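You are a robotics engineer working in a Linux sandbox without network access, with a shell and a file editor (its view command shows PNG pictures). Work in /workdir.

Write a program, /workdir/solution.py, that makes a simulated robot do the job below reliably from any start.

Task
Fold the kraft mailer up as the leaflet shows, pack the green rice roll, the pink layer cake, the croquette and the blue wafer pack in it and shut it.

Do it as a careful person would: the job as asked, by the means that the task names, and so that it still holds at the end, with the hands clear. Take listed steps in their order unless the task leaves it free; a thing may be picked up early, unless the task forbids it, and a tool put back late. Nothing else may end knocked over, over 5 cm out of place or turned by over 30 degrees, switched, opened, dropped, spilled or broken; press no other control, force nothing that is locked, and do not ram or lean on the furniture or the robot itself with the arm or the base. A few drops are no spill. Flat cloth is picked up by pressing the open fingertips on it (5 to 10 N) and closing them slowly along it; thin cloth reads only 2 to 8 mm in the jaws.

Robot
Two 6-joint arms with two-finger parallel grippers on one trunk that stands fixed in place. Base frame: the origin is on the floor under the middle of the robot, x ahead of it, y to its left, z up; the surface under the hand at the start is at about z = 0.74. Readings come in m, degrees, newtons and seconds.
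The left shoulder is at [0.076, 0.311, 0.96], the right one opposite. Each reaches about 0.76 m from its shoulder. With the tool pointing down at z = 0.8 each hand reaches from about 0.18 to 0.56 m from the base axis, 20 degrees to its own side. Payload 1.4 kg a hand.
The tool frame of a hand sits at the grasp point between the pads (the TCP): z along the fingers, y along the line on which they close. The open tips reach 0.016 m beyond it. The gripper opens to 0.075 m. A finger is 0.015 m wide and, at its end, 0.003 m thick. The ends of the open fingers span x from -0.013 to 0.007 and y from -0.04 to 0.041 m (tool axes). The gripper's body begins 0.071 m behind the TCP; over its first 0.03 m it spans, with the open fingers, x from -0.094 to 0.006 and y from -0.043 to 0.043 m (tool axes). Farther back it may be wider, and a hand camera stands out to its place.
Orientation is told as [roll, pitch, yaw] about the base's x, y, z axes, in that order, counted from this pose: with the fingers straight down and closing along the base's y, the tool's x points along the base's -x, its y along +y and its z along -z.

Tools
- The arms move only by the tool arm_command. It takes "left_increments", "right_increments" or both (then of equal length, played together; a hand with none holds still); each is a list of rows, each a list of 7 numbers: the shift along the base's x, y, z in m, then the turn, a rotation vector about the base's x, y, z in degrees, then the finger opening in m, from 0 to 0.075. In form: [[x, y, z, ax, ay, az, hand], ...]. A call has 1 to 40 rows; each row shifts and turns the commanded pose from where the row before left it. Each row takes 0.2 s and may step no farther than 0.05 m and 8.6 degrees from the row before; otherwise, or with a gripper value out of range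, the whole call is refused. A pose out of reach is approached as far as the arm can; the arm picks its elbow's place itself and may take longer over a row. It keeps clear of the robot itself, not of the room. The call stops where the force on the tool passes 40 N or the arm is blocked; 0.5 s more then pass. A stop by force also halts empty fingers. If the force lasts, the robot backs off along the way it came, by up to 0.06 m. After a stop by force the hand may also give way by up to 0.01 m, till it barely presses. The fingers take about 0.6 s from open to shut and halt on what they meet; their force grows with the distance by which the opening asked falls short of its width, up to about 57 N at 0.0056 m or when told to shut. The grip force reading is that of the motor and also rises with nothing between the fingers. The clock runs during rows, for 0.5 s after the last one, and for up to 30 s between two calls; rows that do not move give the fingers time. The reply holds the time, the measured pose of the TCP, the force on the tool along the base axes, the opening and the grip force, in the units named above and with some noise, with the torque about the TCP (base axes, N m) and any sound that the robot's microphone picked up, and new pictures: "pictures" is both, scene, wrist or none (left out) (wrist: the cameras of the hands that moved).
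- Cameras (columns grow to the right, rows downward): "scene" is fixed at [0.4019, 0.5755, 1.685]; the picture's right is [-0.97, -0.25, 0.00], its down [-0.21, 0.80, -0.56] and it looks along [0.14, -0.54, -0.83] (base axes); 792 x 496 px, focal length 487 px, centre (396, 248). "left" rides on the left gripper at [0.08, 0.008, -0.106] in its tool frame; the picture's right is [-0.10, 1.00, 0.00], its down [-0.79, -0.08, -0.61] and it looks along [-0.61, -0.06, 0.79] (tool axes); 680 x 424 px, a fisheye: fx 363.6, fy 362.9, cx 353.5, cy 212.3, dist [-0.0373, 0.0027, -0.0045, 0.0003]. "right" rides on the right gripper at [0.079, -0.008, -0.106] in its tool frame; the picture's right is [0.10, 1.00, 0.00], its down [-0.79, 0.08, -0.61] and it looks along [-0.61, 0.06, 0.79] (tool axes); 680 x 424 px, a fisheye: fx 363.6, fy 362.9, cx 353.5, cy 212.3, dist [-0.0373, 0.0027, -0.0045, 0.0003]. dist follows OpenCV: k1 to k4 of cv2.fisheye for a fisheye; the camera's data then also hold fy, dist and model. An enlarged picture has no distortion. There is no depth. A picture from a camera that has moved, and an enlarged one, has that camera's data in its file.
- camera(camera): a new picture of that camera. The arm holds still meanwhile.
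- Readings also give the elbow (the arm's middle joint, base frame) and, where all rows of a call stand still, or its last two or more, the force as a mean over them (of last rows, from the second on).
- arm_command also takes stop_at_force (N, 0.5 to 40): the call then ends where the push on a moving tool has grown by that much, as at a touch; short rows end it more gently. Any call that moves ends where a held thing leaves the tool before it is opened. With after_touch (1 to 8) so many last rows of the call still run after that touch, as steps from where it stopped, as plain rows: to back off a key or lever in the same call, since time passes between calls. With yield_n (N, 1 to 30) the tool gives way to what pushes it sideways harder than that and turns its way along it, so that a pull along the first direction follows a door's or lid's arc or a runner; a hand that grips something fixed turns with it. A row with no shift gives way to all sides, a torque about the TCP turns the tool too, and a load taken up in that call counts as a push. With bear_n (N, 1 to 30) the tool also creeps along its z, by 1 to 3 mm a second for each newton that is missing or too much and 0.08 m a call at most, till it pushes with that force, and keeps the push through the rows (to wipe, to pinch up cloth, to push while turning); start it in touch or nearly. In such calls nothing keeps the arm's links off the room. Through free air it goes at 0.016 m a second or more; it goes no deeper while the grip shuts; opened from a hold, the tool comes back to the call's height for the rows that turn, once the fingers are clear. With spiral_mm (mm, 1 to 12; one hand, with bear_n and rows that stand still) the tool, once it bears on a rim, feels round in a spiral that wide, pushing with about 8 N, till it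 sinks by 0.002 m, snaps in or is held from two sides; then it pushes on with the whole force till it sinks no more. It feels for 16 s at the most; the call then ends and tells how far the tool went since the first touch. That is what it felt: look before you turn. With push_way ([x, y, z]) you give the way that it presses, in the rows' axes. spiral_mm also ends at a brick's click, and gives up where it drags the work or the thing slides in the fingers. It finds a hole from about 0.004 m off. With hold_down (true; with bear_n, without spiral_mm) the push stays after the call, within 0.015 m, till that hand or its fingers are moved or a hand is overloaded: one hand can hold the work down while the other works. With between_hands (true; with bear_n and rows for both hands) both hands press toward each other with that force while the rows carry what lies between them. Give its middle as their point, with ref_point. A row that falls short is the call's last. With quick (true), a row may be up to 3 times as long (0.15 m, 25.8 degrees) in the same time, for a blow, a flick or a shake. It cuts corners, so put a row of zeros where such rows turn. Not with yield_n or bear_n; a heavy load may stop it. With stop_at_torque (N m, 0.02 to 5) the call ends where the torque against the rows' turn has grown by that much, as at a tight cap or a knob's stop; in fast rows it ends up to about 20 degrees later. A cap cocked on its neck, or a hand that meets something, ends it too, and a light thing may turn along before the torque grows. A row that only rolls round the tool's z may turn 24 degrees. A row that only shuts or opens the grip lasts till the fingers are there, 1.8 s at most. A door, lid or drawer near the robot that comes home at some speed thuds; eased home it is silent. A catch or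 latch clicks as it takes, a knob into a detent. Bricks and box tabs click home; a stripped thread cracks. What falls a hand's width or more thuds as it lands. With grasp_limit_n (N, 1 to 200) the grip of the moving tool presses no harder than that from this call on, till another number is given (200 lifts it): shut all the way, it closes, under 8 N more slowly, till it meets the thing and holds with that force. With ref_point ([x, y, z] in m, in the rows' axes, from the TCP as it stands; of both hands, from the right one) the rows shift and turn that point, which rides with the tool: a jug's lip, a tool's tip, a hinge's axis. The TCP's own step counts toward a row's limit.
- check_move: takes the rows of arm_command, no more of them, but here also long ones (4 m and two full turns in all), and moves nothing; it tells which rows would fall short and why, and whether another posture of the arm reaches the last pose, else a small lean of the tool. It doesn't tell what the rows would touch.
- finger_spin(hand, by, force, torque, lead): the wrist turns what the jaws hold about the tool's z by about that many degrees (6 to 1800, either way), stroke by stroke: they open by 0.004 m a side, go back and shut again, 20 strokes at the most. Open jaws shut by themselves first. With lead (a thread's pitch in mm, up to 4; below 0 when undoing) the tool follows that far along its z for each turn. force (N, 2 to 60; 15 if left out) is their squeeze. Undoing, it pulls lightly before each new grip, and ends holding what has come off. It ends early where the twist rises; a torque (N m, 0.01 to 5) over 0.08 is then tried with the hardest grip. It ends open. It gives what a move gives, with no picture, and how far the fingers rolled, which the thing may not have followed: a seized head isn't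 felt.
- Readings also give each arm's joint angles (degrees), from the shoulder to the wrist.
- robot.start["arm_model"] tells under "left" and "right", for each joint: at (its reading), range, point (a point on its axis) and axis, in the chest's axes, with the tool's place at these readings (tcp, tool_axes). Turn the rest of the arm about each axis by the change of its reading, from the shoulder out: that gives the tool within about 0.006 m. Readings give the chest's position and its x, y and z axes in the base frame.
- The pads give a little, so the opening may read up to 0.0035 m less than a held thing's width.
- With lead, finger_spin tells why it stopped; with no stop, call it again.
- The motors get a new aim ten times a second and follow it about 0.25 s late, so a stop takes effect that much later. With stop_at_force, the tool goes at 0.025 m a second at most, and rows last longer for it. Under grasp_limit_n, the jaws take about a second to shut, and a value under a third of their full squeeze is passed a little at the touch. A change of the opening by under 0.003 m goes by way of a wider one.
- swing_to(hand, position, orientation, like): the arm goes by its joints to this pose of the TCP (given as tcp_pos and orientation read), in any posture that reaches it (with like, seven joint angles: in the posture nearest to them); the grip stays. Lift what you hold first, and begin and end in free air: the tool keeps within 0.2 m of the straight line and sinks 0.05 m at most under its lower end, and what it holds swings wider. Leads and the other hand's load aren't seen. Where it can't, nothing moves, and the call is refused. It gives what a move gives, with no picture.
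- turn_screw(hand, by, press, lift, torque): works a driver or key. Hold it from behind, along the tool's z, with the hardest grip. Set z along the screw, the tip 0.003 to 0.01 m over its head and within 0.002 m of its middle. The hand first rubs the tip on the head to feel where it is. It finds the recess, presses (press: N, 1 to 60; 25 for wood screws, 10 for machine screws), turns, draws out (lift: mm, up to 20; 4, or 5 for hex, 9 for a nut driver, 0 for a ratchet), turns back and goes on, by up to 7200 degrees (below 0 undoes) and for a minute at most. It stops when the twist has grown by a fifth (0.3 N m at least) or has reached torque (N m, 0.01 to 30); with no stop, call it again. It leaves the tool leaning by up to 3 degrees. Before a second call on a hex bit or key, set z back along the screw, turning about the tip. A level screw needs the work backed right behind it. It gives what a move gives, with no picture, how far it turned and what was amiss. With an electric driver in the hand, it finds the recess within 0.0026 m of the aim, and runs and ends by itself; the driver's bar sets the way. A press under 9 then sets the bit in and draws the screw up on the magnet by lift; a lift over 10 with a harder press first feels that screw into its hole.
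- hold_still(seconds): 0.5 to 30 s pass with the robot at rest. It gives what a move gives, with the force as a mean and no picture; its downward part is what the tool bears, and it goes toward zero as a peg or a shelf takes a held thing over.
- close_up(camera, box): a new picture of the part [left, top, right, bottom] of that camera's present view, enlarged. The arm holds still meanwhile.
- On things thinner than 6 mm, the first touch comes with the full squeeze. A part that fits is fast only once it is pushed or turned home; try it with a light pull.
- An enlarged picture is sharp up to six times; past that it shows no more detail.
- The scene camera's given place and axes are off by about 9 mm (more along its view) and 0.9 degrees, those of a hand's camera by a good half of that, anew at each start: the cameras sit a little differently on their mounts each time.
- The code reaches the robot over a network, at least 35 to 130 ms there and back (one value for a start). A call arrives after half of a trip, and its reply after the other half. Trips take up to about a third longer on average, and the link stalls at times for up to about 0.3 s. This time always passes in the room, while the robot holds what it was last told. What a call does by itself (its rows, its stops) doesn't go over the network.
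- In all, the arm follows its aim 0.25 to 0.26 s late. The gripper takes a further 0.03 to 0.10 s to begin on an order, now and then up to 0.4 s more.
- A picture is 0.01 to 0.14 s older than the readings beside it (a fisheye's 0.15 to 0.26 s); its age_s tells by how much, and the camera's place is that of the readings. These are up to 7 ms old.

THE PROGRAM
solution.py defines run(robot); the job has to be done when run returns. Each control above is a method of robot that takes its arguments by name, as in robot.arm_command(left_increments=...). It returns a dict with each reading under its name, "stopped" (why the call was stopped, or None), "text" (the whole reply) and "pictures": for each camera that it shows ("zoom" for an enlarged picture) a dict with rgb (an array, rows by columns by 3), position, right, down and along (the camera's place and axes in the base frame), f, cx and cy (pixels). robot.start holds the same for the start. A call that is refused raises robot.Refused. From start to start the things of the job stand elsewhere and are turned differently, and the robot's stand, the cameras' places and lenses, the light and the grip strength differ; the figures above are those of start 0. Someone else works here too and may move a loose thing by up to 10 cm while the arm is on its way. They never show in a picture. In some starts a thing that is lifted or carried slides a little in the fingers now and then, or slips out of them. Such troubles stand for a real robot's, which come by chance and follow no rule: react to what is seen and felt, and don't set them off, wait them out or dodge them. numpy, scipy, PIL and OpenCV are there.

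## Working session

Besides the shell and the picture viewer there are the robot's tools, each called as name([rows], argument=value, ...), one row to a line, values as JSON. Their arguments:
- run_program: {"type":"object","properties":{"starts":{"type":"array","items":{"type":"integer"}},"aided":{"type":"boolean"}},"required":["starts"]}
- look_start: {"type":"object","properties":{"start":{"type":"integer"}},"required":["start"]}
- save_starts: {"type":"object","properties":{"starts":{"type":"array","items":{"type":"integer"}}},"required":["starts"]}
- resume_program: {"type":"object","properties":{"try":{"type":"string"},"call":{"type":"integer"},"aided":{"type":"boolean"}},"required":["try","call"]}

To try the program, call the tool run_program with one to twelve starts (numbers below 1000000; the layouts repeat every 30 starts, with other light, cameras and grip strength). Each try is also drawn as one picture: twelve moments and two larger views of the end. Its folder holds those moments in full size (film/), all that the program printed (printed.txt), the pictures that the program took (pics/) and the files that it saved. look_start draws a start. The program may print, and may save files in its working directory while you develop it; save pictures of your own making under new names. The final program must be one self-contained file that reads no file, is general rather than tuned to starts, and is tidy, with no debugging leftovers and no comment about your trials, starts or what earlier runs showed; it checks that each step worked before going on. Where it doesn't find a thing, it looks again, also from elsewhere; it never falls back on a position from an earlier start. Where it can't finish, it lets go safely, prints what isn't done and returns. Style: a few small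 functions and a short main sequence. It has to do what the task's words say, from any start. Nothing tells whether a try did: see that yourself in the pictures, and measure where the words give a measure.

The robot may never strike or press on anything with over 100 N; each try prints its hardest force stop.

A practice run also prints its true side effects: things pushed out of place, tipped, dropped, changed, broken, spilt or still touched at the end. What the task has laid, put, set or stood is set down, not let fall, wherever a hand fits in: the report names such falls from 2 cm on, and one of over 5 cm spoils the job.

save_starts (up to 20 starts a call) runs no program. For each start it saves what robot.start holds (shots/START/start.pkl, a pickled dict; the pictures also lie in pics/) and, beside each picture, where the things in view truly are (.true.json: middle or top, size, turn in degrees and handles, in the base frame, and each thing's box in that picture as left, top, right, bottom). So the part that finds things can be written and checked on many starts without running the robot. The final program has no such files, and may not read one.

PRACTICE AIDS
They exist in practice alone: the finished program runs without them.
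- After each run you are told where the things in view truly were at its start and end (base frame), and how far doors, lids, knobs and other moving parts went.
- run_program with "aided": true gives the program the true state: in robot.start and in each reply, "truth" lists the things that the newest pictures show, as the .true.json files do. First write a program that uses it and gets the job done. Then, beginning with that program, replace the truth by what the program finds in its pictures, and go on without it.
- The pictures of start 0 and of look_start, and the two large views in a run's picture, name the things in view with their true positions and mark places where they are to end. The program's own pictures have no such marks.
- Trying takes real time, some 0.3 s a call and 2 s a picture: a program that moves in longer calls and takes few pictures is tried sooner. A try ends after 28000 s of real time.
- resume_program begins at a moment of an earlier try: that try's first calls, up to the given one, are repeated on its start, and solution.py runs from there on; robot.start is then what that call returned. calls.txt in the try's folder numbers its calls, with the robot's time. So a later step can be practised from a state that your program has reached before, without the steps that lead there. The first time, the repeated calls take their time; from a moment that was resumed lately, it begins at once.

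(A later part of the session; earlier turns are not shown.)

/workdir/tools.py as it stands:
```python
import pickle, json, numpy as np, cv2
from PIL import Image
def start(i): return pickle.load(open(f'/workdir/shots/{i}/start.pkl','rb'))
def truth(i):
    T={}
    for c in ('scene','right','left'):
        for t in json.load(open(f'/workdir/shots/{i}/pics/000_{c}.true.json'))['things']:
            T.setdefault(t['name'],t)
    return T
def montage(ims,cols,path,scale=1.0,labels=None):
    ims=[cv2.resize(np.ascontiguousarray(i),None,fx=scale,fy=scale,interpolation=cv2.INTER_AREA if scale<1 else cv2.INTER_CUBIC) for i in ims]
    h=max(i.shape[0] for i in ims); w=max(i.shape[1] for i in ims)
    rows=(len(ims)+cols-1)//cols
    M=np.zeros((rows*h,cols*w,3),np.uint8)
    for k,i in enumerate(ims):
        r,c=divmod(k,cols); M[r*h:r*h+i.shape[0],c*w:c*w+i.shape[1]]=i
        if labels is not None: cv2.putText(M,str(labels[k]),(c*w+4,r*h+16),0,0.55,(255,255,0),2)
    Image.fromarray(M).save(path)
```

View /workdir/tmp/m0.png

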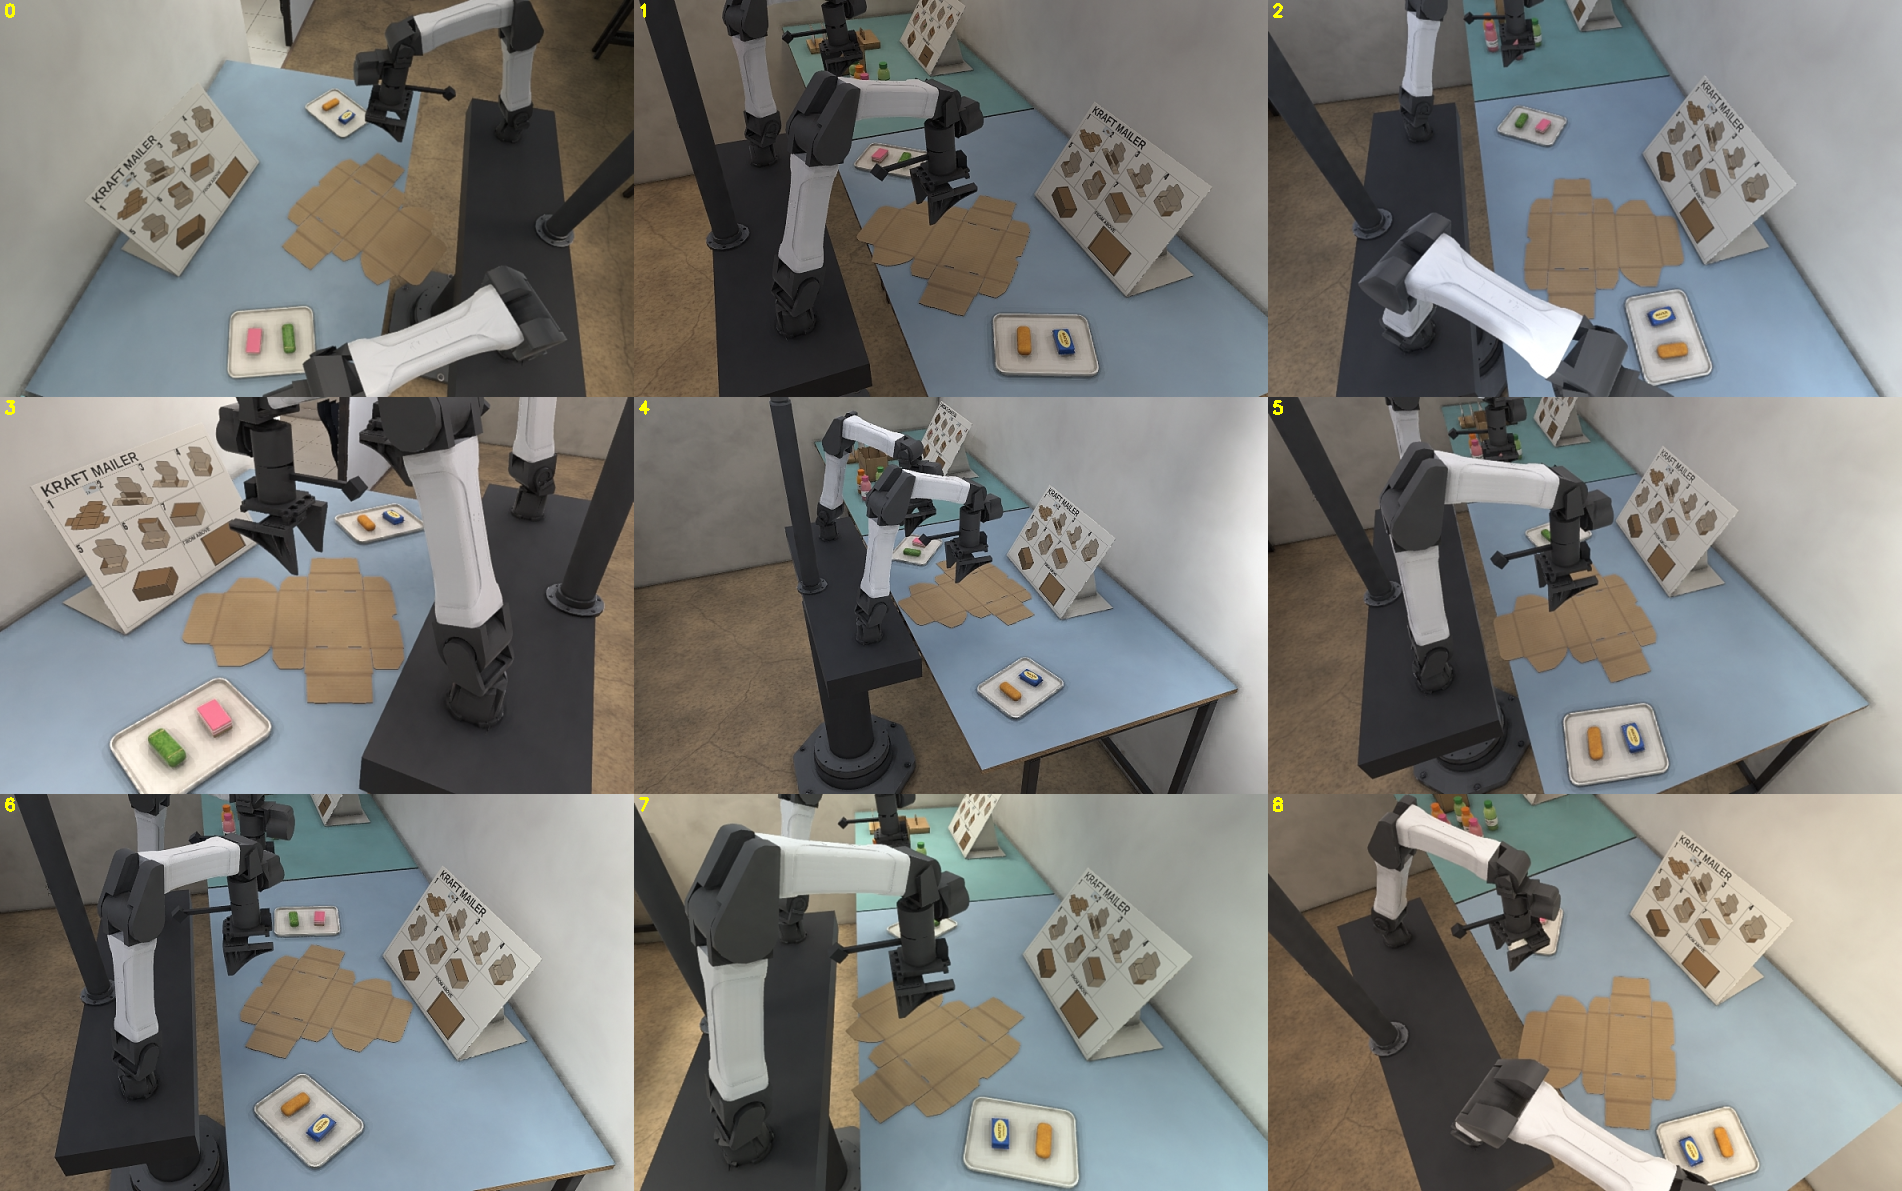

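View /workdir/tmp/m1.png

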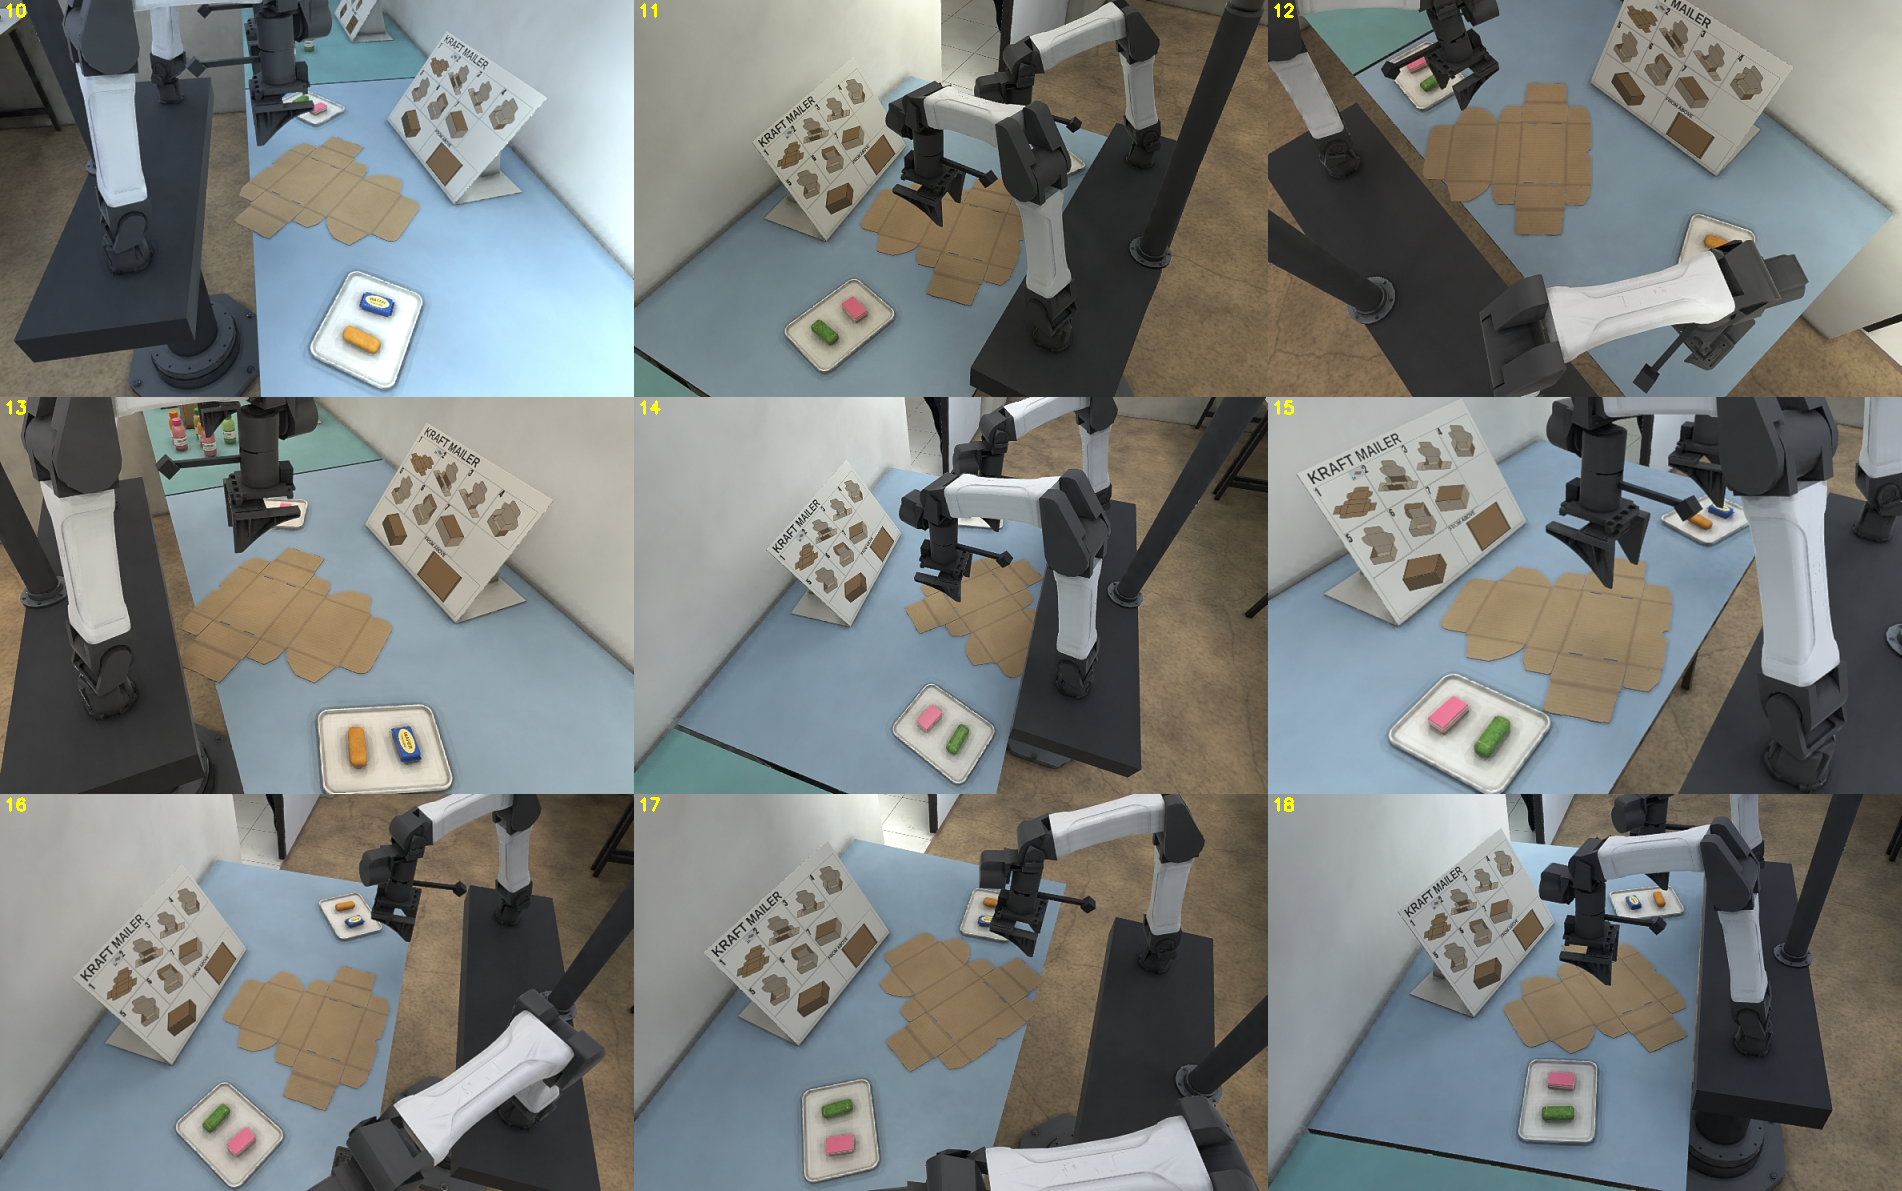

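View /workdir/tmp/m2.png

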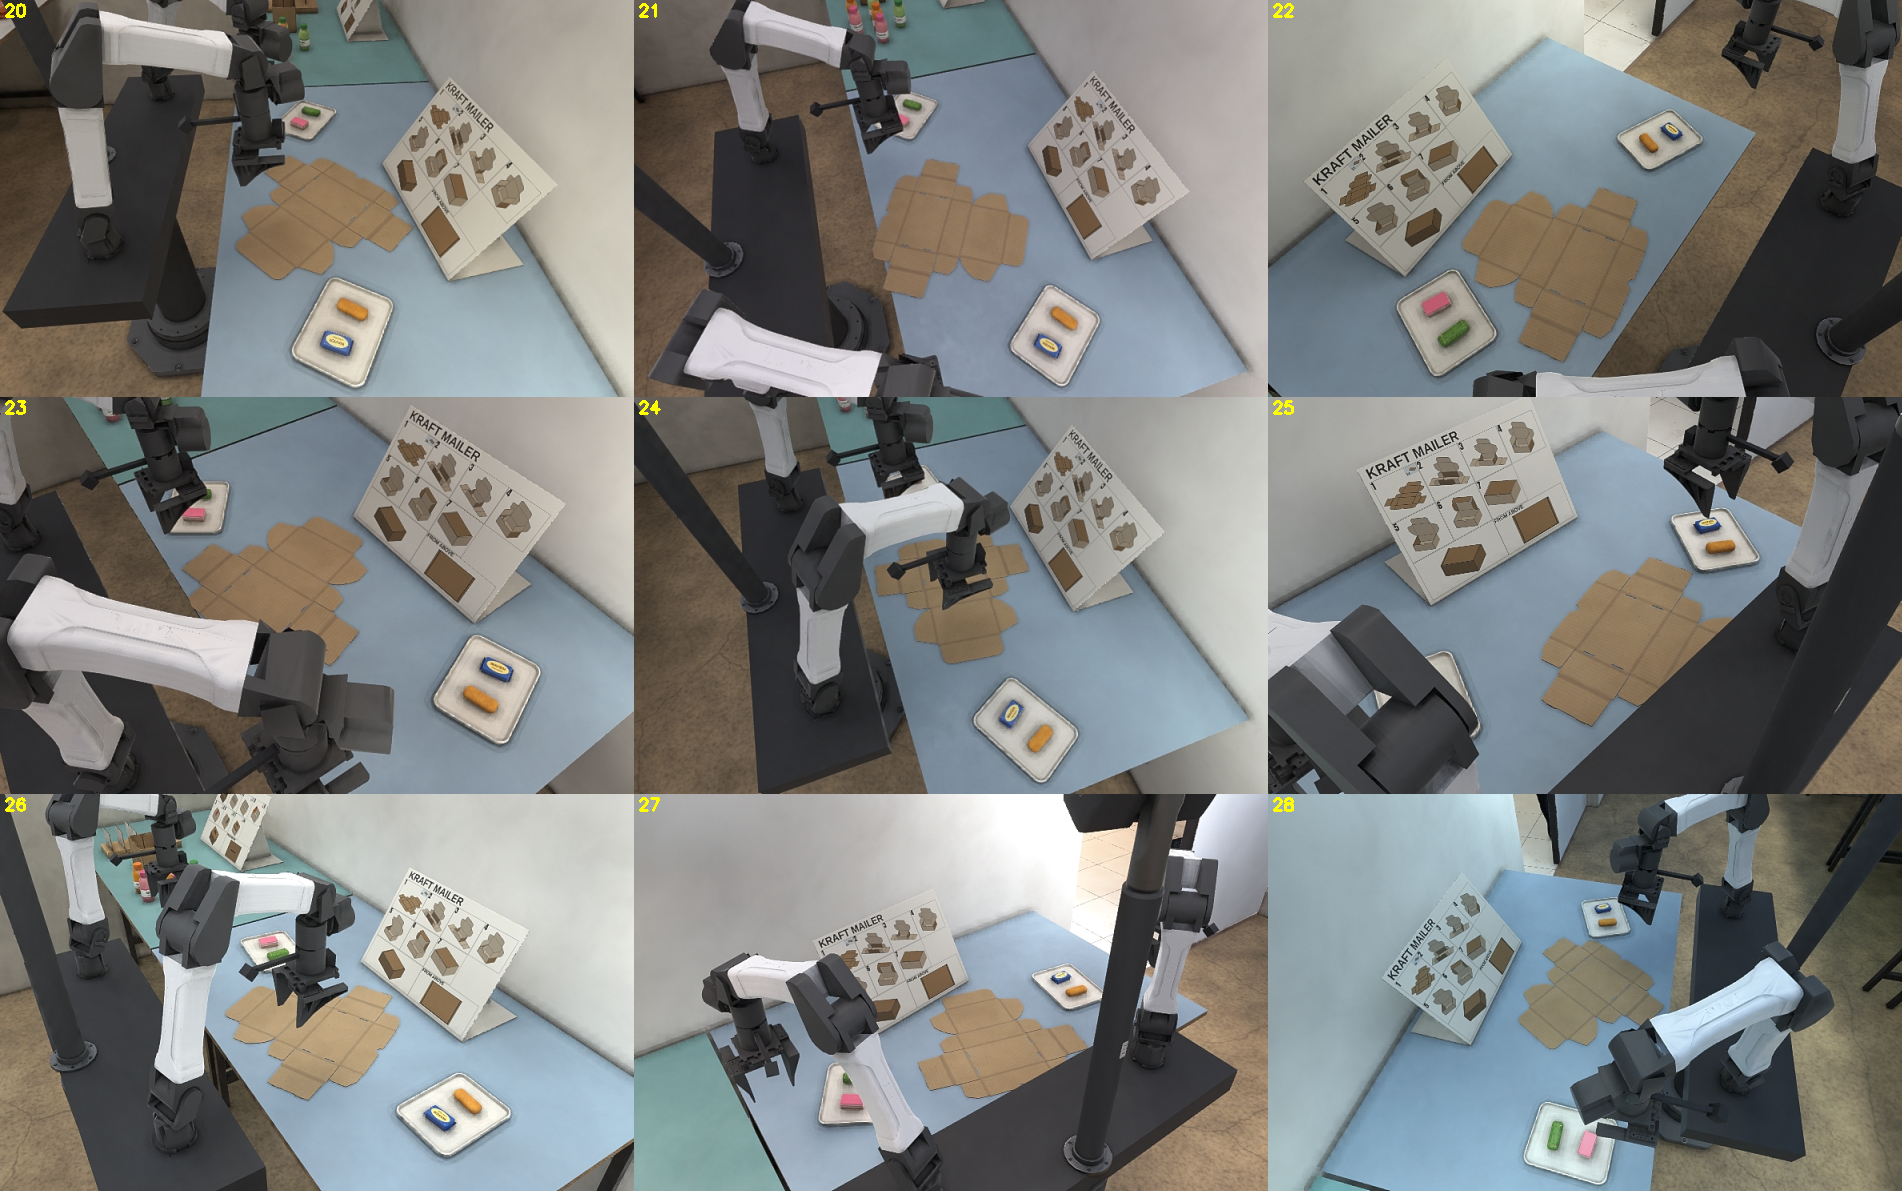

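```bash
cd /workdir; cat > solution.py <<'E'
import numpy as np
from PIL import Image
def run(robot):
    r=robot.close_up(camera='scene',box=[30,50,330,300])
    print(r['text'])
    print({k:(v if k!='rgb' else v.shape) for k,v in r['pictures']['zoom'].items()})
    r=robot.close_up(camera='scene',box=[35,90,175,200])
    r=robot.close_up(camera='scene',box=[130,50,270,160])
    r=robot.close_up(camera='scene',box=[100,130,260,260])
    r=robot.close_up(camera='scene',box=[220,190,520,400])
    r=robot.close_up(camera='scene',box=[330,190,470,290])
    print(robot.start.get('truth'))
E
```

```text
(no output)
```

run_program(starts=[3], aided=true)

```text
start 3: the program ran to its end; ended at 1 s after 6 calls; force stops 0; side effects: none; picture: runs/003_start3/film.png
truly, at the start (base frame, m): kraft mailer middle [0.348, 0.072, 0.741], turned -65.0 degrees; green rice roll middle [0.443, 0.464, 0.754], turned 161.0 degrees; kraft mailer inside top [0.352, 0.073, 0.742], turned -65.0 degrees; pink layer cake middle [0.412, 0.391, 0.754], turned 152.0 degrees; croquette middle [0.427, -0.301, 0.754], turned 137.0 degrees; blue wafer pack middle [0.375, -0.362, 0.753], turned 146.0 degrees; kraft mailer left back ear middle [0.379, 0.213, 0.741], turned to 0.0 degrees (shut 90.0, open 0.0); kraft mailer left outer wall middle [0.296, 0.183, 0.741], turned to -0.0 degrees (shut 90.0, open 0.0); kraft mailer left wall top middle [0.282, 0.214, 0.741], turned to 0.0 degrees (shut 90.0, open 0.0); kraft mailer left inner wall middle [0.269, 0.243, 0.741], turned to 0.0 degrees (shut 90.0, open 0.0); kraft mailer back wall middle [0.429, 0.109, 0.741], turned to -0.0 degrees (shut 90.0, open 0.0); kraft mailer left lid wing middle [0.465, 0.244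, 0.741], turned to 0.0 degrees (shut 90.0, open 0.0); kraft mailer left front ear middle [0.22, 0.139, 0.741], turned to -0.0 degrees (shut 90.0, open 0.0); kraft mailer lid middle [0.509, 0.146, 0.741], turned to -0.0 degrees (shut 90.0, open 0.0); kraft mailer right front ear middle [0.317, -0.069, 0.741], turned to -0.0 degrees (shut 90.0, open 0.0); kraft mailer front wall middle [0.268, 0.034, 0.741], turned to 0.0 degrees (shut 90.0, open 0.0)
truly, at the end (base frame, m): kraft mailer middle [0.348, 0.072, 0.741], turned -65.0 degrees; green rice roll middle [0.443, 0.464, 0.754], turned 161.0 degrees; kraft mailer inside top [0.352, 0.073, 0.742], turned -65.0 degrees; pink layer cake middle [0.412, 0.391, 0.754], turned 152.0 degrees; croquette middle [0.427, -0.301, 0.754], turned 137.0 degrees; blue wafer pack middle [0.375, -0.362, 0.753], turned 146.0 degrees; kraft mailer left back ear middle [0.379, 0.213, 0.741], turned to 0.0 degrees (shut 90.0, open 0.0); kraft mailer left outer wall middle [0.296, 0.183, 0.741], turned to -0.0 degrees (shut 90.0, open 0.0); kraft mailer left wall top middle [0.282, 0.214, 0.741], turned to 0.0 degrees (shut 90.0, open 0.0); kraft mailer left inner wall middle [0.269, 0.243, 0.741], turned to 0.0 degrees (shut 90.0, open 0.0); kraft mailer back wall middle [0.429, 0.109, 0.741], turned to -0.0 degrees (shut 90.0, open 0.0); kraft mailer left lid wing middle [0.465, 0.244, 0.741], turned to 0.0 degrees (shut 90.0, open 0.0); kraft mailer left front ear middle [0.22, 0.139, 0.741], turned to -0.0 degrees (shut 90.0, open 0.0); kraft mailer lid middle [0.509, 0.146, 0.741], turned to -0.0 degrees (shut 90.0, open 0.0); kraft mailer right front ear middle [0.317, -0.069, 0.741], turned to -0.0 degrees (shut 90.0, open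 0.0); kraft mailer front wall middle [0.268, 0.034, 0.741], turned to 0.0 degrees (shut 90.0, open 0.0)
truly, parts that move: kraft mailer left back ear turns from 90 (shut) to 0 (open) degrees: 0 at the start, 0 to 0 on the way, 0 at the end; kraft mailer left outer wall turns from 90 (shut) to 0 (open) degrees: -0 at the start, -0 to -0 on the way, -0 at the end; kraft mailer left wall top turns from 90 (shut) to 0 (open) degrees: 0 at the start, 0 to 0 on the way, 0 at the end; kraft mailer left inner wall turns from 90 (shut) to 0 (open) degrees: 0 at the start, 0 to 0 on the way, 0 at the end; kraft mailer back wall turns from 90 (shut) to 0 (open) degrees: -0 at the start, -0 to -0 on the way, -0 at the end; kraft mailer left lid wing turns from 90 (shut) to 0 (open) degrees: 0 at the start, 0 to 0 on the way, 0 at the end; kraft mailer left front ear turns from 90 (shut) to 0 (open) degrees: -0 at the start, -0 to -0 on the way, -0 at the end; kraft mailer lid turns from 90 (shut) to 0 (open) degrees: -0 at the start, -0 to -0 on the way, -0 at the end
, {'name': 'pink layer cake', 'centre': [0.412, 0.391, 0.754], 'size': [0.054, 0.032, 0.02], 'yaw': 152.0, 'tilt': 0, 'foot_top_z': [0.744, 0.764]}, {'name': 'croquette', 'centre': [0.427, -0.301, 0.754], 'size': [0.066, 0.027, 0.021], 'yaw': 137.0, 'tilt': 0, 'foot_top_z': [0.744, 0.765]}, {'name': 'blue wafer pack', 'centre': [0.375, -0.362, 0.753], 'size': [0.061, 0.032, 0.018], 'yaw': 146.0, 'tilt': 0, 'foot_top_z': [0.744, 0.762]}, {'name': 'kraft mailer left back ear', 'centre': [0.379, 0.213, 0.741], 'handles': [[0.367, 0.23, 0.741]], 'moves': 'turns', 'axis': [0.91, 0.42, 0.0], 'pivot': [0.392, 0.19, 0.741], 'now': 0.0, 'shut_open': [90.0, 0.0]}, {'name': 'kraft mailer left outer wall', 'centre': [0.296,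 0.183, 0.741], 'moves': 'turns', 'axis': [0.91, 0.42, 0.0], 'pivot': [0.309, 0.155, 0.741], 'now': -0.0, 'shut_open': [90.0, 0.0]}, {'name': 'kraft mailer left wall top', 'centre': [0.282, 0.214, 0.741], 'moves': 'turns', 'axis': [0.91, 0.42, 0.0], 'pivot': [0.283, 0.211, 0.741], 'now': 0.0, 'shut_open': [90.0, 0.0]}, {'name': 'kraft mailer left inner wall', 'centre': [0.269, 0.243, 0.741], 'handles': [[0.259, 0.264, 0.741]], 'moves': 'turns', 'axis': [0.91, 0.42, 0.0], 'pivot': [0.281, 0.216, 0.741], 'now': 0.0, 'shut_open': [90.0, 0.0]}, {'name': 'kraft mailer back wall', 'centre': [0.429, 0.109, 0.741], 'moves': 'turns', 'axis': [0.42, -0.91, 0.0], 'pivot': [0.401, 0.096, 0.741], 'now': -0.0, 'shut_open': [90.0, 0.0]}, {'name': 'kraft mailer left lid wing', 'centre': [0.465, 0.244, 0.741], 'handles': [[0.466, 0.269, 0.741]], 'moves': 'turns', 'axis': [0.91, 0.42, 0.0], 'pivot': [0.473, 0.221, 0.741], 'now': 0.0, 'shut_open': [90.0, 0.0]}, {'name': 'kraft mailer left front ear', 'centre': [0.22, 0.139, 0.741], 'handles': [[0.215, 0.16, 0.741]], 'moves': 'turns', 'axis': [0.91, 0.42, 0.0], 'pivot': [0.229, 0.115, 0.741], 'now': -0.0, 'shut_open': [90.0, 0.0]}, {'name': 'kraft mailer lid', 'centre': [0.509, 0.146, 0.741], 'moves': 'turns', 'axis': [0.42, -0.91, 0.0], 'pivot': [0.457, 0.122, 0.741], 'now': -0.0, 'shut_open': [90.0, 0.0]}, {'name': 'kraft mailer right front ear', 'centre': [0.317, -0.069, 0.741], 'handles': [[0.329, -0.086, 0.741]], 'moves': 'turns', 'axis': [-0.91, -0.42, 0.0], 'pivot': [0.304, -0.047, 0.741], 'now': -0.0, 'shut_open': [90.0, 0.0]}, {'name': 'kraft mailer front wall', 'centre': [0.268, 0.034, 0.741], 'moves': 'turns', 'axis': [-0.42, 0.91, 0.0], 'pivot': [0.295, 0.047, 0.741], 'now': 0.0, 'shut_open': [90.0, 0.0]}]
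```

```bash
cd /workdir; ls -R runs/003_start3 | head -50; head -c 1500 runs/003_start3/printed.txt; cat runs/003_start3/calls.txt
```

```text
runs/003_start3:
calls.txt
film
film.png
pics
printed.txt
solution.py

runs/003_start3/film:
00_0s.png
01_0s.png
02_0s.png
03_0s.png
04_0s.png
05_0s.png
06_1s.png
07_1s.png
08_1s.png
09_1s.png
10_1s.png
11_1s.png

runs/003_start3/pics:
000_left.json
000_left.png
000_right.json
000_right.png
000_scene.json
000_scene.png
001_zoom.json
001_zoom.png
002_zoom.json
002_zoom.png
003_zoom.json
003_zoom.png
004_zoom.json
004_zoom.png
005_zoom.json
005_zoom.png
006_zoom.json
006_zoom.png
1.98 times; it has an f, cx and cy of its own
{'position': array([0.0563, 0.7772, 1.3534]), 'right': array([-0.9064, -0.4223,  0.    ]), 'down': array([-0.2515,  0.5398, -0.8034]), 'along': array([ 0.3393, -0.7282, -0.5955]), 'f': 1220.0, 'cx': 785.7, 'cy': 392.8, 'age_s': 0.046, 'rgb': (496, 792, 3)}
[{'name': 'kraft mailer', 'centre': [0.348, 0.072, 0.741], 'size': [0.183, 0.116, 0.002], 'yaw': -65.0, 'tilt': 0, 'foot_top_z': [0.74, 0.742]}, {'name': 'green rice roll', 'centre': [0.443, 0.464, 0.754], 'size': [0.066, 0.028, 0.021], 'yaw': 161.0, 'tilt': 0, 'foot_top_z': [0.744, 0.765]}, {'name': 'kraft mailer inside', 'top': [0.352, 0.073, 0.742], 'size': [0.144, 0.09], 'yaw': -65.0}, {'name': 'pink layer cake', 'centre': [0.412, 0.391, 0.754], 'size': [0.054, 0.032, 0.02], 'yaw': 152.0, 'tilt': 0, 'foot_top_z': [0.744, 0.764]}, {'name': 'croquette', 'centre': [0.427, -0.301, 0.754], 'size': [0.066, 0.027, 0.021], 'yaw': 137.0, 'tilt': 0, 'foot_top_z': [0.744, 0.765]}, {'name': 'blue wafer pack', 'centre': [0.375, -0.362, 0.753], 'size': [0.061, 0.032, 0.018], 'yaw': 146.0, 'tilt': 0, 'foot_top_z': [0.744, 0.762]}, {'name': 'kraft mailer left back ear',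 'centre': [0.379, 0.213, 0.741], 'handles': [[0.367, 0.23, 0.741]], 'moves': 'turns', 'axis': [0.91, 0.42, 0.0], 'pivot': [0.392, 0.19, 0.741], 'now': 0.0, 'shut_open': [90.0, 0.0]}, {'name': 'kraft mailer left outer wall', 'centre': [0.296, 0.183, 0.741], 'moves': 'turns', 'axis': [0.91, 0.42, 0.0], 'pivot': [0.309, 0.155, 1 0.1 s close_up
2 0.3 s close_up
3 0.5 s close_up
4 0.6 s close_up
5 0.9 s close_up
6 1.1 s close_up
```

View /workdir/runs/003_start3/pics/002_zoom.png

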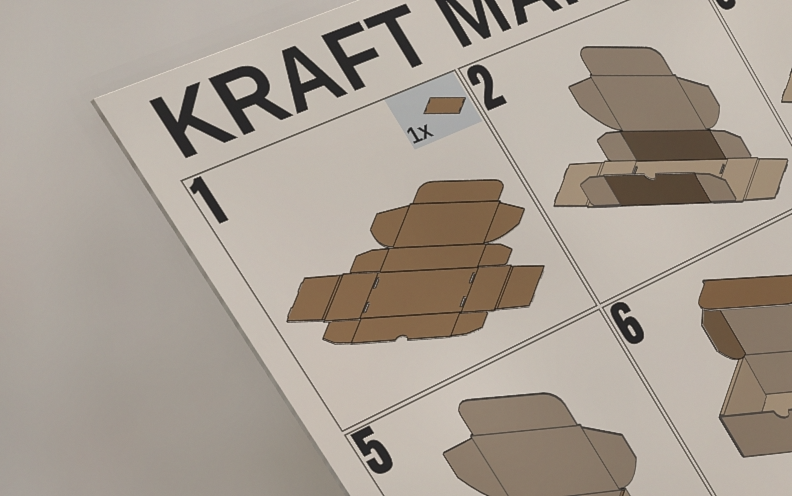

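View /workdir/runs/003_start3/pics/003_zoom.png

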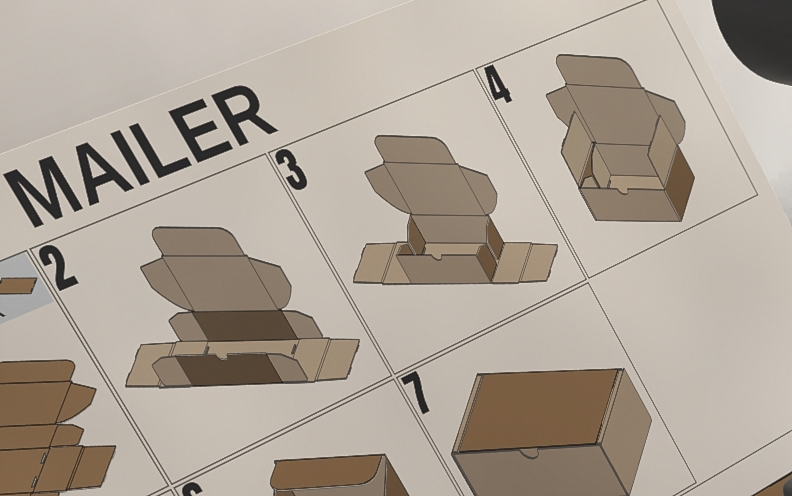

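View /workdir/runs/003_start3/pics/004_zoom.png

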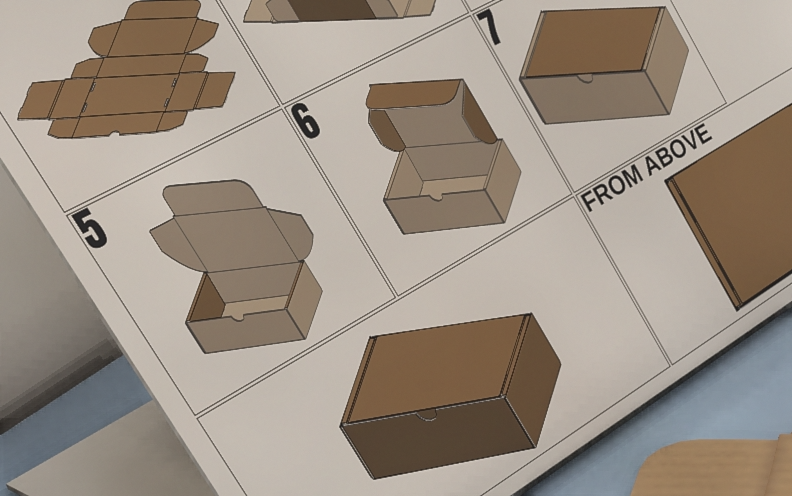

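View /workdir/runs/003_start3/pics/005_zoom.png

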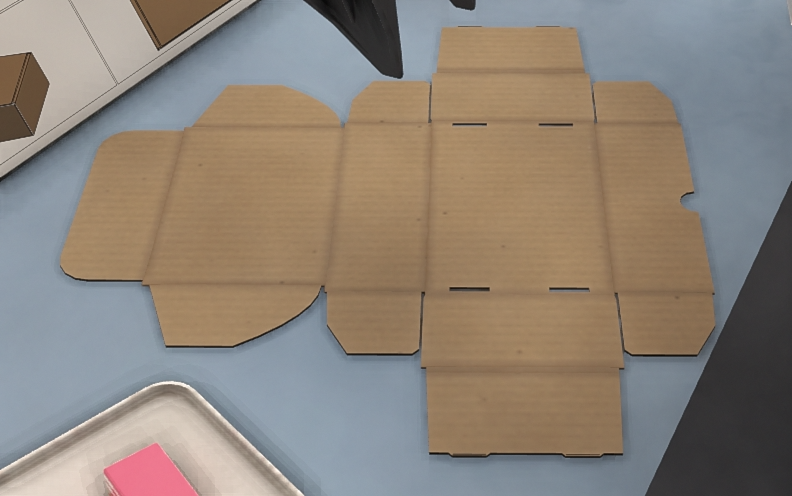

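View /workdir/runs/003_start3/film.png

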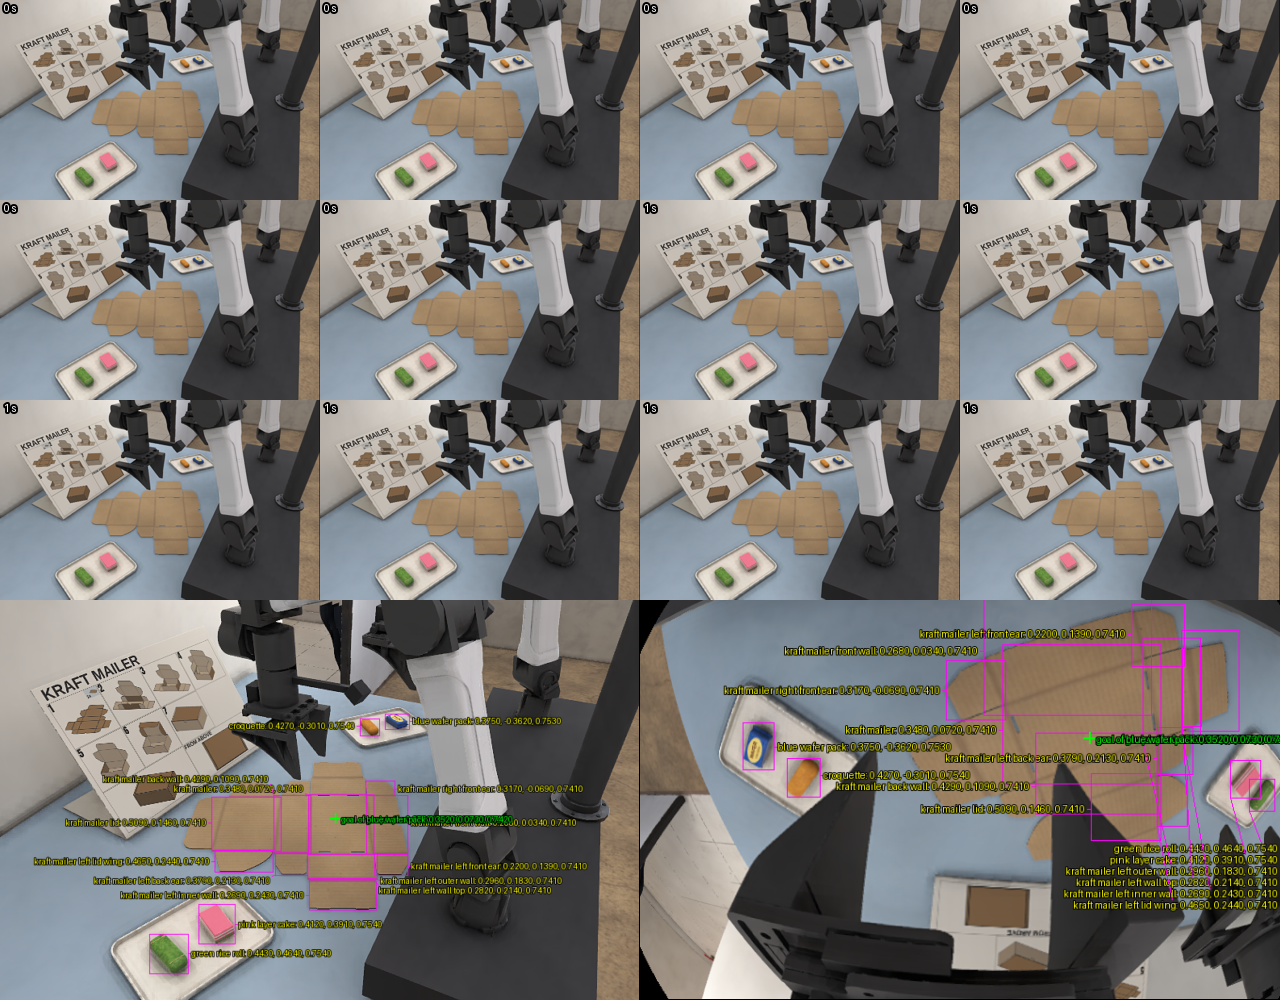

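```bash
cd /workdir; python3 -c "
from tools import *
import collections
A=collections.defaultdict(list)
poses={}
for i in range(30):
    T=truth(i)
    m=T['kraft mailer']; c=np.array(m['centre'][:2]); a=np.radians(m['yaw'])
    R=np.array([[np.cos(a),-np.sin(a)],[np.sin(a),np.cos(a)]])
    for n,t in T.items():
        if n.startswith('kraft'):
            for k in ('centre','pivot','top'):
                if k in t: A[n,k].append(R.T@(np.array(t[k][:2])-c))
            if 'handles' in t: A[n,'h'].append(R.T@(np.array(t['handles'][0][:2])-c))
for k in sorted(A): print(k,len(A[k]),np.round(1000*np.mean(A[k],0),1),np.round(1000*np.std(A[k],0),1))
for i in range(30):
    s=start(i); p=s['pictures']['scene']
    print(i,np.round(p['position'],2),p['f'],s['left_tcp_pos'],s['right_tcp_pos'],s['chest position'], s['pictures']['left']['f'], s['pictures']['left']['cx'],s['pictures']['left']['cy'])
"; pip list 2>/dev/null | head -40; which gcc g++ cc
```

```text
('kraft mailer', 'centre') 30 [0. 0.] [0. 0.]
('kraft mailer back wall', 'centre') 25 [ 0.1 89. ] [0.6 0.4]
('kraft mailer back wall', 'pivot') 25 [ 0.3 57.9] [0.4 0.4]
('kraft mailer front wall', 'centre') 20 [  0.2 -88.6] [0.6 0.4]
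('kraft mailer front wall', 'pivot') 20 [  0.1 -58. ] [0.5 0.4]
('kraft mailer inside', 'top') 30 [0.1 4.1] [0.4 0.4]
('kraft mailer left back ear', 'centre') 16 [-114.9   87.3] [0.6 0.5]
('kraft mailer left back ear', 'h') 16 [-135.2   83.4] [0.5 0.6]
('kraft mailer left back ear', 'pivot') 16 [-89.3  89.3] [0.5 0.3]
('kraft mailer left front ear', 'centre') 20 [-115.1  -87.4] [0.8 0.7]
('kraft mailer left front ear', 'h') 20 [-135.3  -83.3] [0.6 0.7]
('kraft mailer left front ear', 'pivot') 20 [-89.4 -89.5] [0.7 0.6]
('kraft mailer left inner wall', 'centre') 19 [-1.89e+02  1.00e-01] [0.4 0.8]
('kraft mailer left inner wall', 'h') 19 [-212.    0.] [0.4 1. ]
('kraft mailer left inner wall', 'pivot') 19 [-1.585e+02 -1.000e-01] [0.4 0.8]
('kraft mailer left lid wing', 'centre') 14 [-106.7  178.2] [1.  0.5]
('kraft mailer left lid wing', 'h') 14 [-129.3  190.2] [1.1 0.6]
('kraft mailer left lid wing', 'pivot') 14 [-83.2 175.9] [1.  0.6]
('kraft mailer left outer wall', 'centre') 22 [-1.229e+02  1.000e-01] [0.4 0.7]
('kraft mailer left outer wall', 'pivot') 22 [-91.7  -0. ] [0.4 0.6]
('kraft mailer left wall top', 'centre') 20 [-156.2    0. ] [0.4 0.8]
('kraft mailer left wall top', 'pivot') 20 [-153.7    0. ] [0.4 0.7]
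('kraft mailer lid', 'centre') 15 [ -0.  176.8] [1.  0.5]
('kraft mailer lid', 'pivot') 15 [1.000e-01 1.199e+02] [0.7 0.3]
('kraft mailer right back ear', 'centre') 16 [115.   87.6] [0.6 0.7]
('kraft mailer right back ear', 'h') 16 [135.4  83.7] [0.6 0.7]
('kraft mailer right back ear', 'pivot') 16 [89.4 89.8] [0.6 0.5]
('kraft mailer right front ear', 'centre') 19 [115.3 -87.5] [0.7 0.7]
('kraft mailer right front ear', 'h') 19 [135.5 -83.5] [0.5 1. ]
('kraft mailer right front ear', 'pivot') 19 [ 89.4 -89.4] [0.7 0.7]
('kraft mailer right inner wall', 'centre') 14 [189.1  -0. ] [0.5 1.4]
('kraft mailer right inner wall', 'h') 14 [2.12e+02 1.00e-01] [0.4 1.4]
('kraft mailer right inner wall', 'pivot') 14 [1.586e+02 1.000e-01] [0.4 1.2]
('kraft mailer right lid wing', 'centre') 11 [106.7 178.5] [1.2 0.8]
('kraft mailer right lid wing', 'h') 11 [129.4 190.4] [1.2 0.9]
('kraft mailer right lid wing', 'pivot') 11 [ 83.3 176.2] [1.  0.7]
('kraft mailer right outer wall', 'centre') 16 [123.   0.] [0.3 0.9]
('kraft mailer right outer wall', 'pivot') 16 [91.9  0.1] [0.4 0.7]
('kraft mailer right wall top', 'centre') 16 [1.564e+02 1.000e-01] [0.4 1. ]
('kraft mailer right wall top', 'pivot') 16 [1.539e+02 1.000e-01] [0.4 1. ]
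('kraft mailer tuck flap', 'centre') 6 [ -0.7 261.6] [1.1 0.4]
('kraft mailer tuck flap', 'h') 6 [ -0.8 281.9] [1.2 0.3]
('kraft mailer tuck flap', 'pivot') 6 [ -0.6 233.8] [1.1 0.3]
0 [0.4  0.58 1.68] 487.4 [0.3307, 0.5196, 0.9512] [0.3592, -0.1616, 0.9519] [-0.0001, 0.0001, 0.9601] 363.6 353.5 212.3
1 [ 0.08 -1.03  1.63] 681.4 [0.2801, 0.437, 1.0124] [0.3551, -0.1707, 0.952] [-0.0, 0.0003, 0.9602] 363.6 353.5 212.3
2 [ 0.29 -0.66  1.64] 508.6 [0.339, 0.5092, 0.9508] [0.3143, -0.5374, 0.9524] [-0.0001, -0.0002, 0.9599] 363.6 353.5 212.3
3 [0.06 0.78 1.35] 614.9 [0.3508, 0.1841, 0.9509] [0.2607, -0.0822, 1.0019] [-0.0001, -0.0001, 0.9601] 363.6 353.5 212.3
4 [-0.14 -1.46  1.78] 681.4 [0.2682, 0.0582, 0.98] [0.3345, -0.2091, 0.952] [0.0, 0.0002, 0.96] 363.6 353.5 212.3
5 [ 0.2  -0.79  1.5 ] 461.9 [0.2993, 0.3994, 0.9495] [0.3184, -0.2327, 0.952] [-0.0001, 0.0, 0.96] 363.6 353.5 212.3
6 [ 0.27 -1.03  1.71] 681.4 [0.2977, 0.1508, 1.0148] [0.2591, -0.083, 0.9862] [0.0002, 0.0, 0.96] 363.6 353.5 212.3
7 [ 0.3  -0.67  1.43] 490.8 [0.3176, 0.5376, 0.9516] [0.3155, -0.1073, 0.9519] [0.0, -0.0001, 0.9601] 363.6 353.5 212.3
8 [ 0.13 -0.61  1.7 ] 495.7 [0.2737, 0.0115, 0.9525] [0.2179, -0.614, 0.9527] [-0.0001, 0.0002, 0.9601] 363.6 353.5 212.3
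9 [ 0.27 -0.62  1.53] 523.6 [0.3397, 0.2001, 0.9518] [0.2544, -0.0979, 1.0174] [-0.0002, -0.0, 0.96] 363.6 353.5 212.3
10 [ 0.31 -0.8   1.4 ] 504.2 [0.3022, 0.1391, 1.0173] [0.2967, -0.1532, 1.014] [0.0, 0.0001, 0.9602] 363.6 353.5 212.3
11 [-0.05  0.89  1.75] 681.4 [0.341, 0.1997, 0.974] [0.2676, -0.058, 0.951] [-0.0002, -0.0, 0.9602] 363.6 353.5 212.3
12 [ 0.12 -0.42  1.72] 581.3 [0.319, 0.2315, 0.952] [0.2901, -0.4245, 1.0042] [0.0001, 0.0001, 0.9601] 363.6 353.5 212.3
13 [ 0.19 -0.79  1.42] 554.6 [0.3563, 0.4803, 0.9523] [0.2953, -0.156, 1.0115] [0.0001, -0.0001, 0.9601] 363.6 353.5 212.3
14 [0.2  0.69 1.55] 427.7 [0.3482, 0.1834, 0.952] [0.3205, -0.0901, 0.952] [-0.0, 0.0002, 0.9599] 363.6 353.5 212.3
15 [0.1  0.76 1.4 ] 681.4 [0.3595, 0.1651, 0.9511] [0.3085, -0.1294, 0.9516] [0.0, 0.0001, 0.9599] 363.6 353.5 212.3
16 [0.37 0.73 1.63] 519.5 [0.2889, 0.5656, 0.9514] [0.323, -0.0812, 0.9507] [-0.0, -0.0, 0.96] 363.6 353.5 212.3
17 [0.3  0.52 1.67] 553.1 [0.2896, 0.4263, 0.985] [0.3432, -0.1939, 0.9517] [0.0001, -0.0, 0.96] 363.6 353.5 212.3
18 [0.25 1.04 1.68] 681.4 [0.3576, 0.2255, 0.9519] [0.2663, -0.0607, 1.0016] [-0.0001, -0.0, 0.9599] 363.6 353.5 212.3
19 [0.3  0.6  1.63] 511.0 [0.3479, 0.4927, 0.95] [0.2955, -0.1547, 1.0108] [-0.0001, 0.0001, 0.96] 363.6 353.5 212.3
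20 [ 0.44 -0.83  1.5 ] 483.8 [0.326, 0.0781, 0.9521] [0.3459, -0.189, 0.9519] [-0.0, 0.0001, 0.96] 363.6 353.5 212.3
21 [ 0.36 -0.52  1.71] 480.4 [0.3428, 0.1935, 0.9511] [0.2738, -0.4485, 0.9932] [-0.0, 0.0001, 0.9599] 363.6 353.5 212.3
22 [0.18 0.5  1.72] 588.9 [0.2435, 0.4829, 1.0222] [0.3495, -0.4955, 0.9513] [-0.0001, 0.0001, 0.9599] 363.6 353.5 212.3
23 [ 0.18 -0.66  1.59] 598.8 [0.3161, 0.1052, 0.9511] [0.2432, -0.4905, 0.9905] [-0.0001, 0.0001, 0.9599] 363.6 353.5 212.3
24 [ 0.21 -0.63  1.66] 480.3 [0.3086, 0.1271, 0.9861] [0.3517, -0.1797, 0.9518] [0.0001, -0.0, 0.96] 363.6 353.5 212.3
25 [-0.11  0.35  1.58] 681.4 [0.3109, 0.3656, 0.9495] [0.2989, -0.3837, 0.9753] [0.0002, -0.0001, 0.9599] 363.6 353.5 212.3
26 [-0.07 -0.96  1.6 ] 681.4 [0.2834, 0.4369, 0.9502] [0.3421, -0.1963, 0.9516] [0.0, -0.0, 0.9601] 363.6 353.5 212.3
27 [-0.44  0.55  1.73] 681.4 [0.3784, 0.443, 0.9479] [0.2112, -0.5147, 0.9739] [0.0, -0.0001, 0.96] 363.6 353.5 212.3
28 [0.31 0.7  1.65] 444.1 [0.246, 0.4791, 0.9803] [0.3156, -0.1042, 0.9842] [0.0001, -0.0001, 0.9602] 363.6 353.5 212.3
29 [0.23 0.6  1.62] 455.0 [0.3089, 0.1244, 0.9788] [0.2498, -0.479, 0.9882] [-0.0, -0.0001, 0.9599] 363.6 353.5 212.3which: no gcc in (/usr/local/sbin:/usr/local/bin:/usr/sbin:/usr/bin:/sbin:/bin)
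which: no g++ in (/usr/local/sbin:/usr/local/bin:/usr/sbin:/usr/bin:/sbin:/bin)
which: no cc in (/usr/local/sbin:/usr/local/bin:/usr/sbin:/usr/bin:/sbin:/bin)
```

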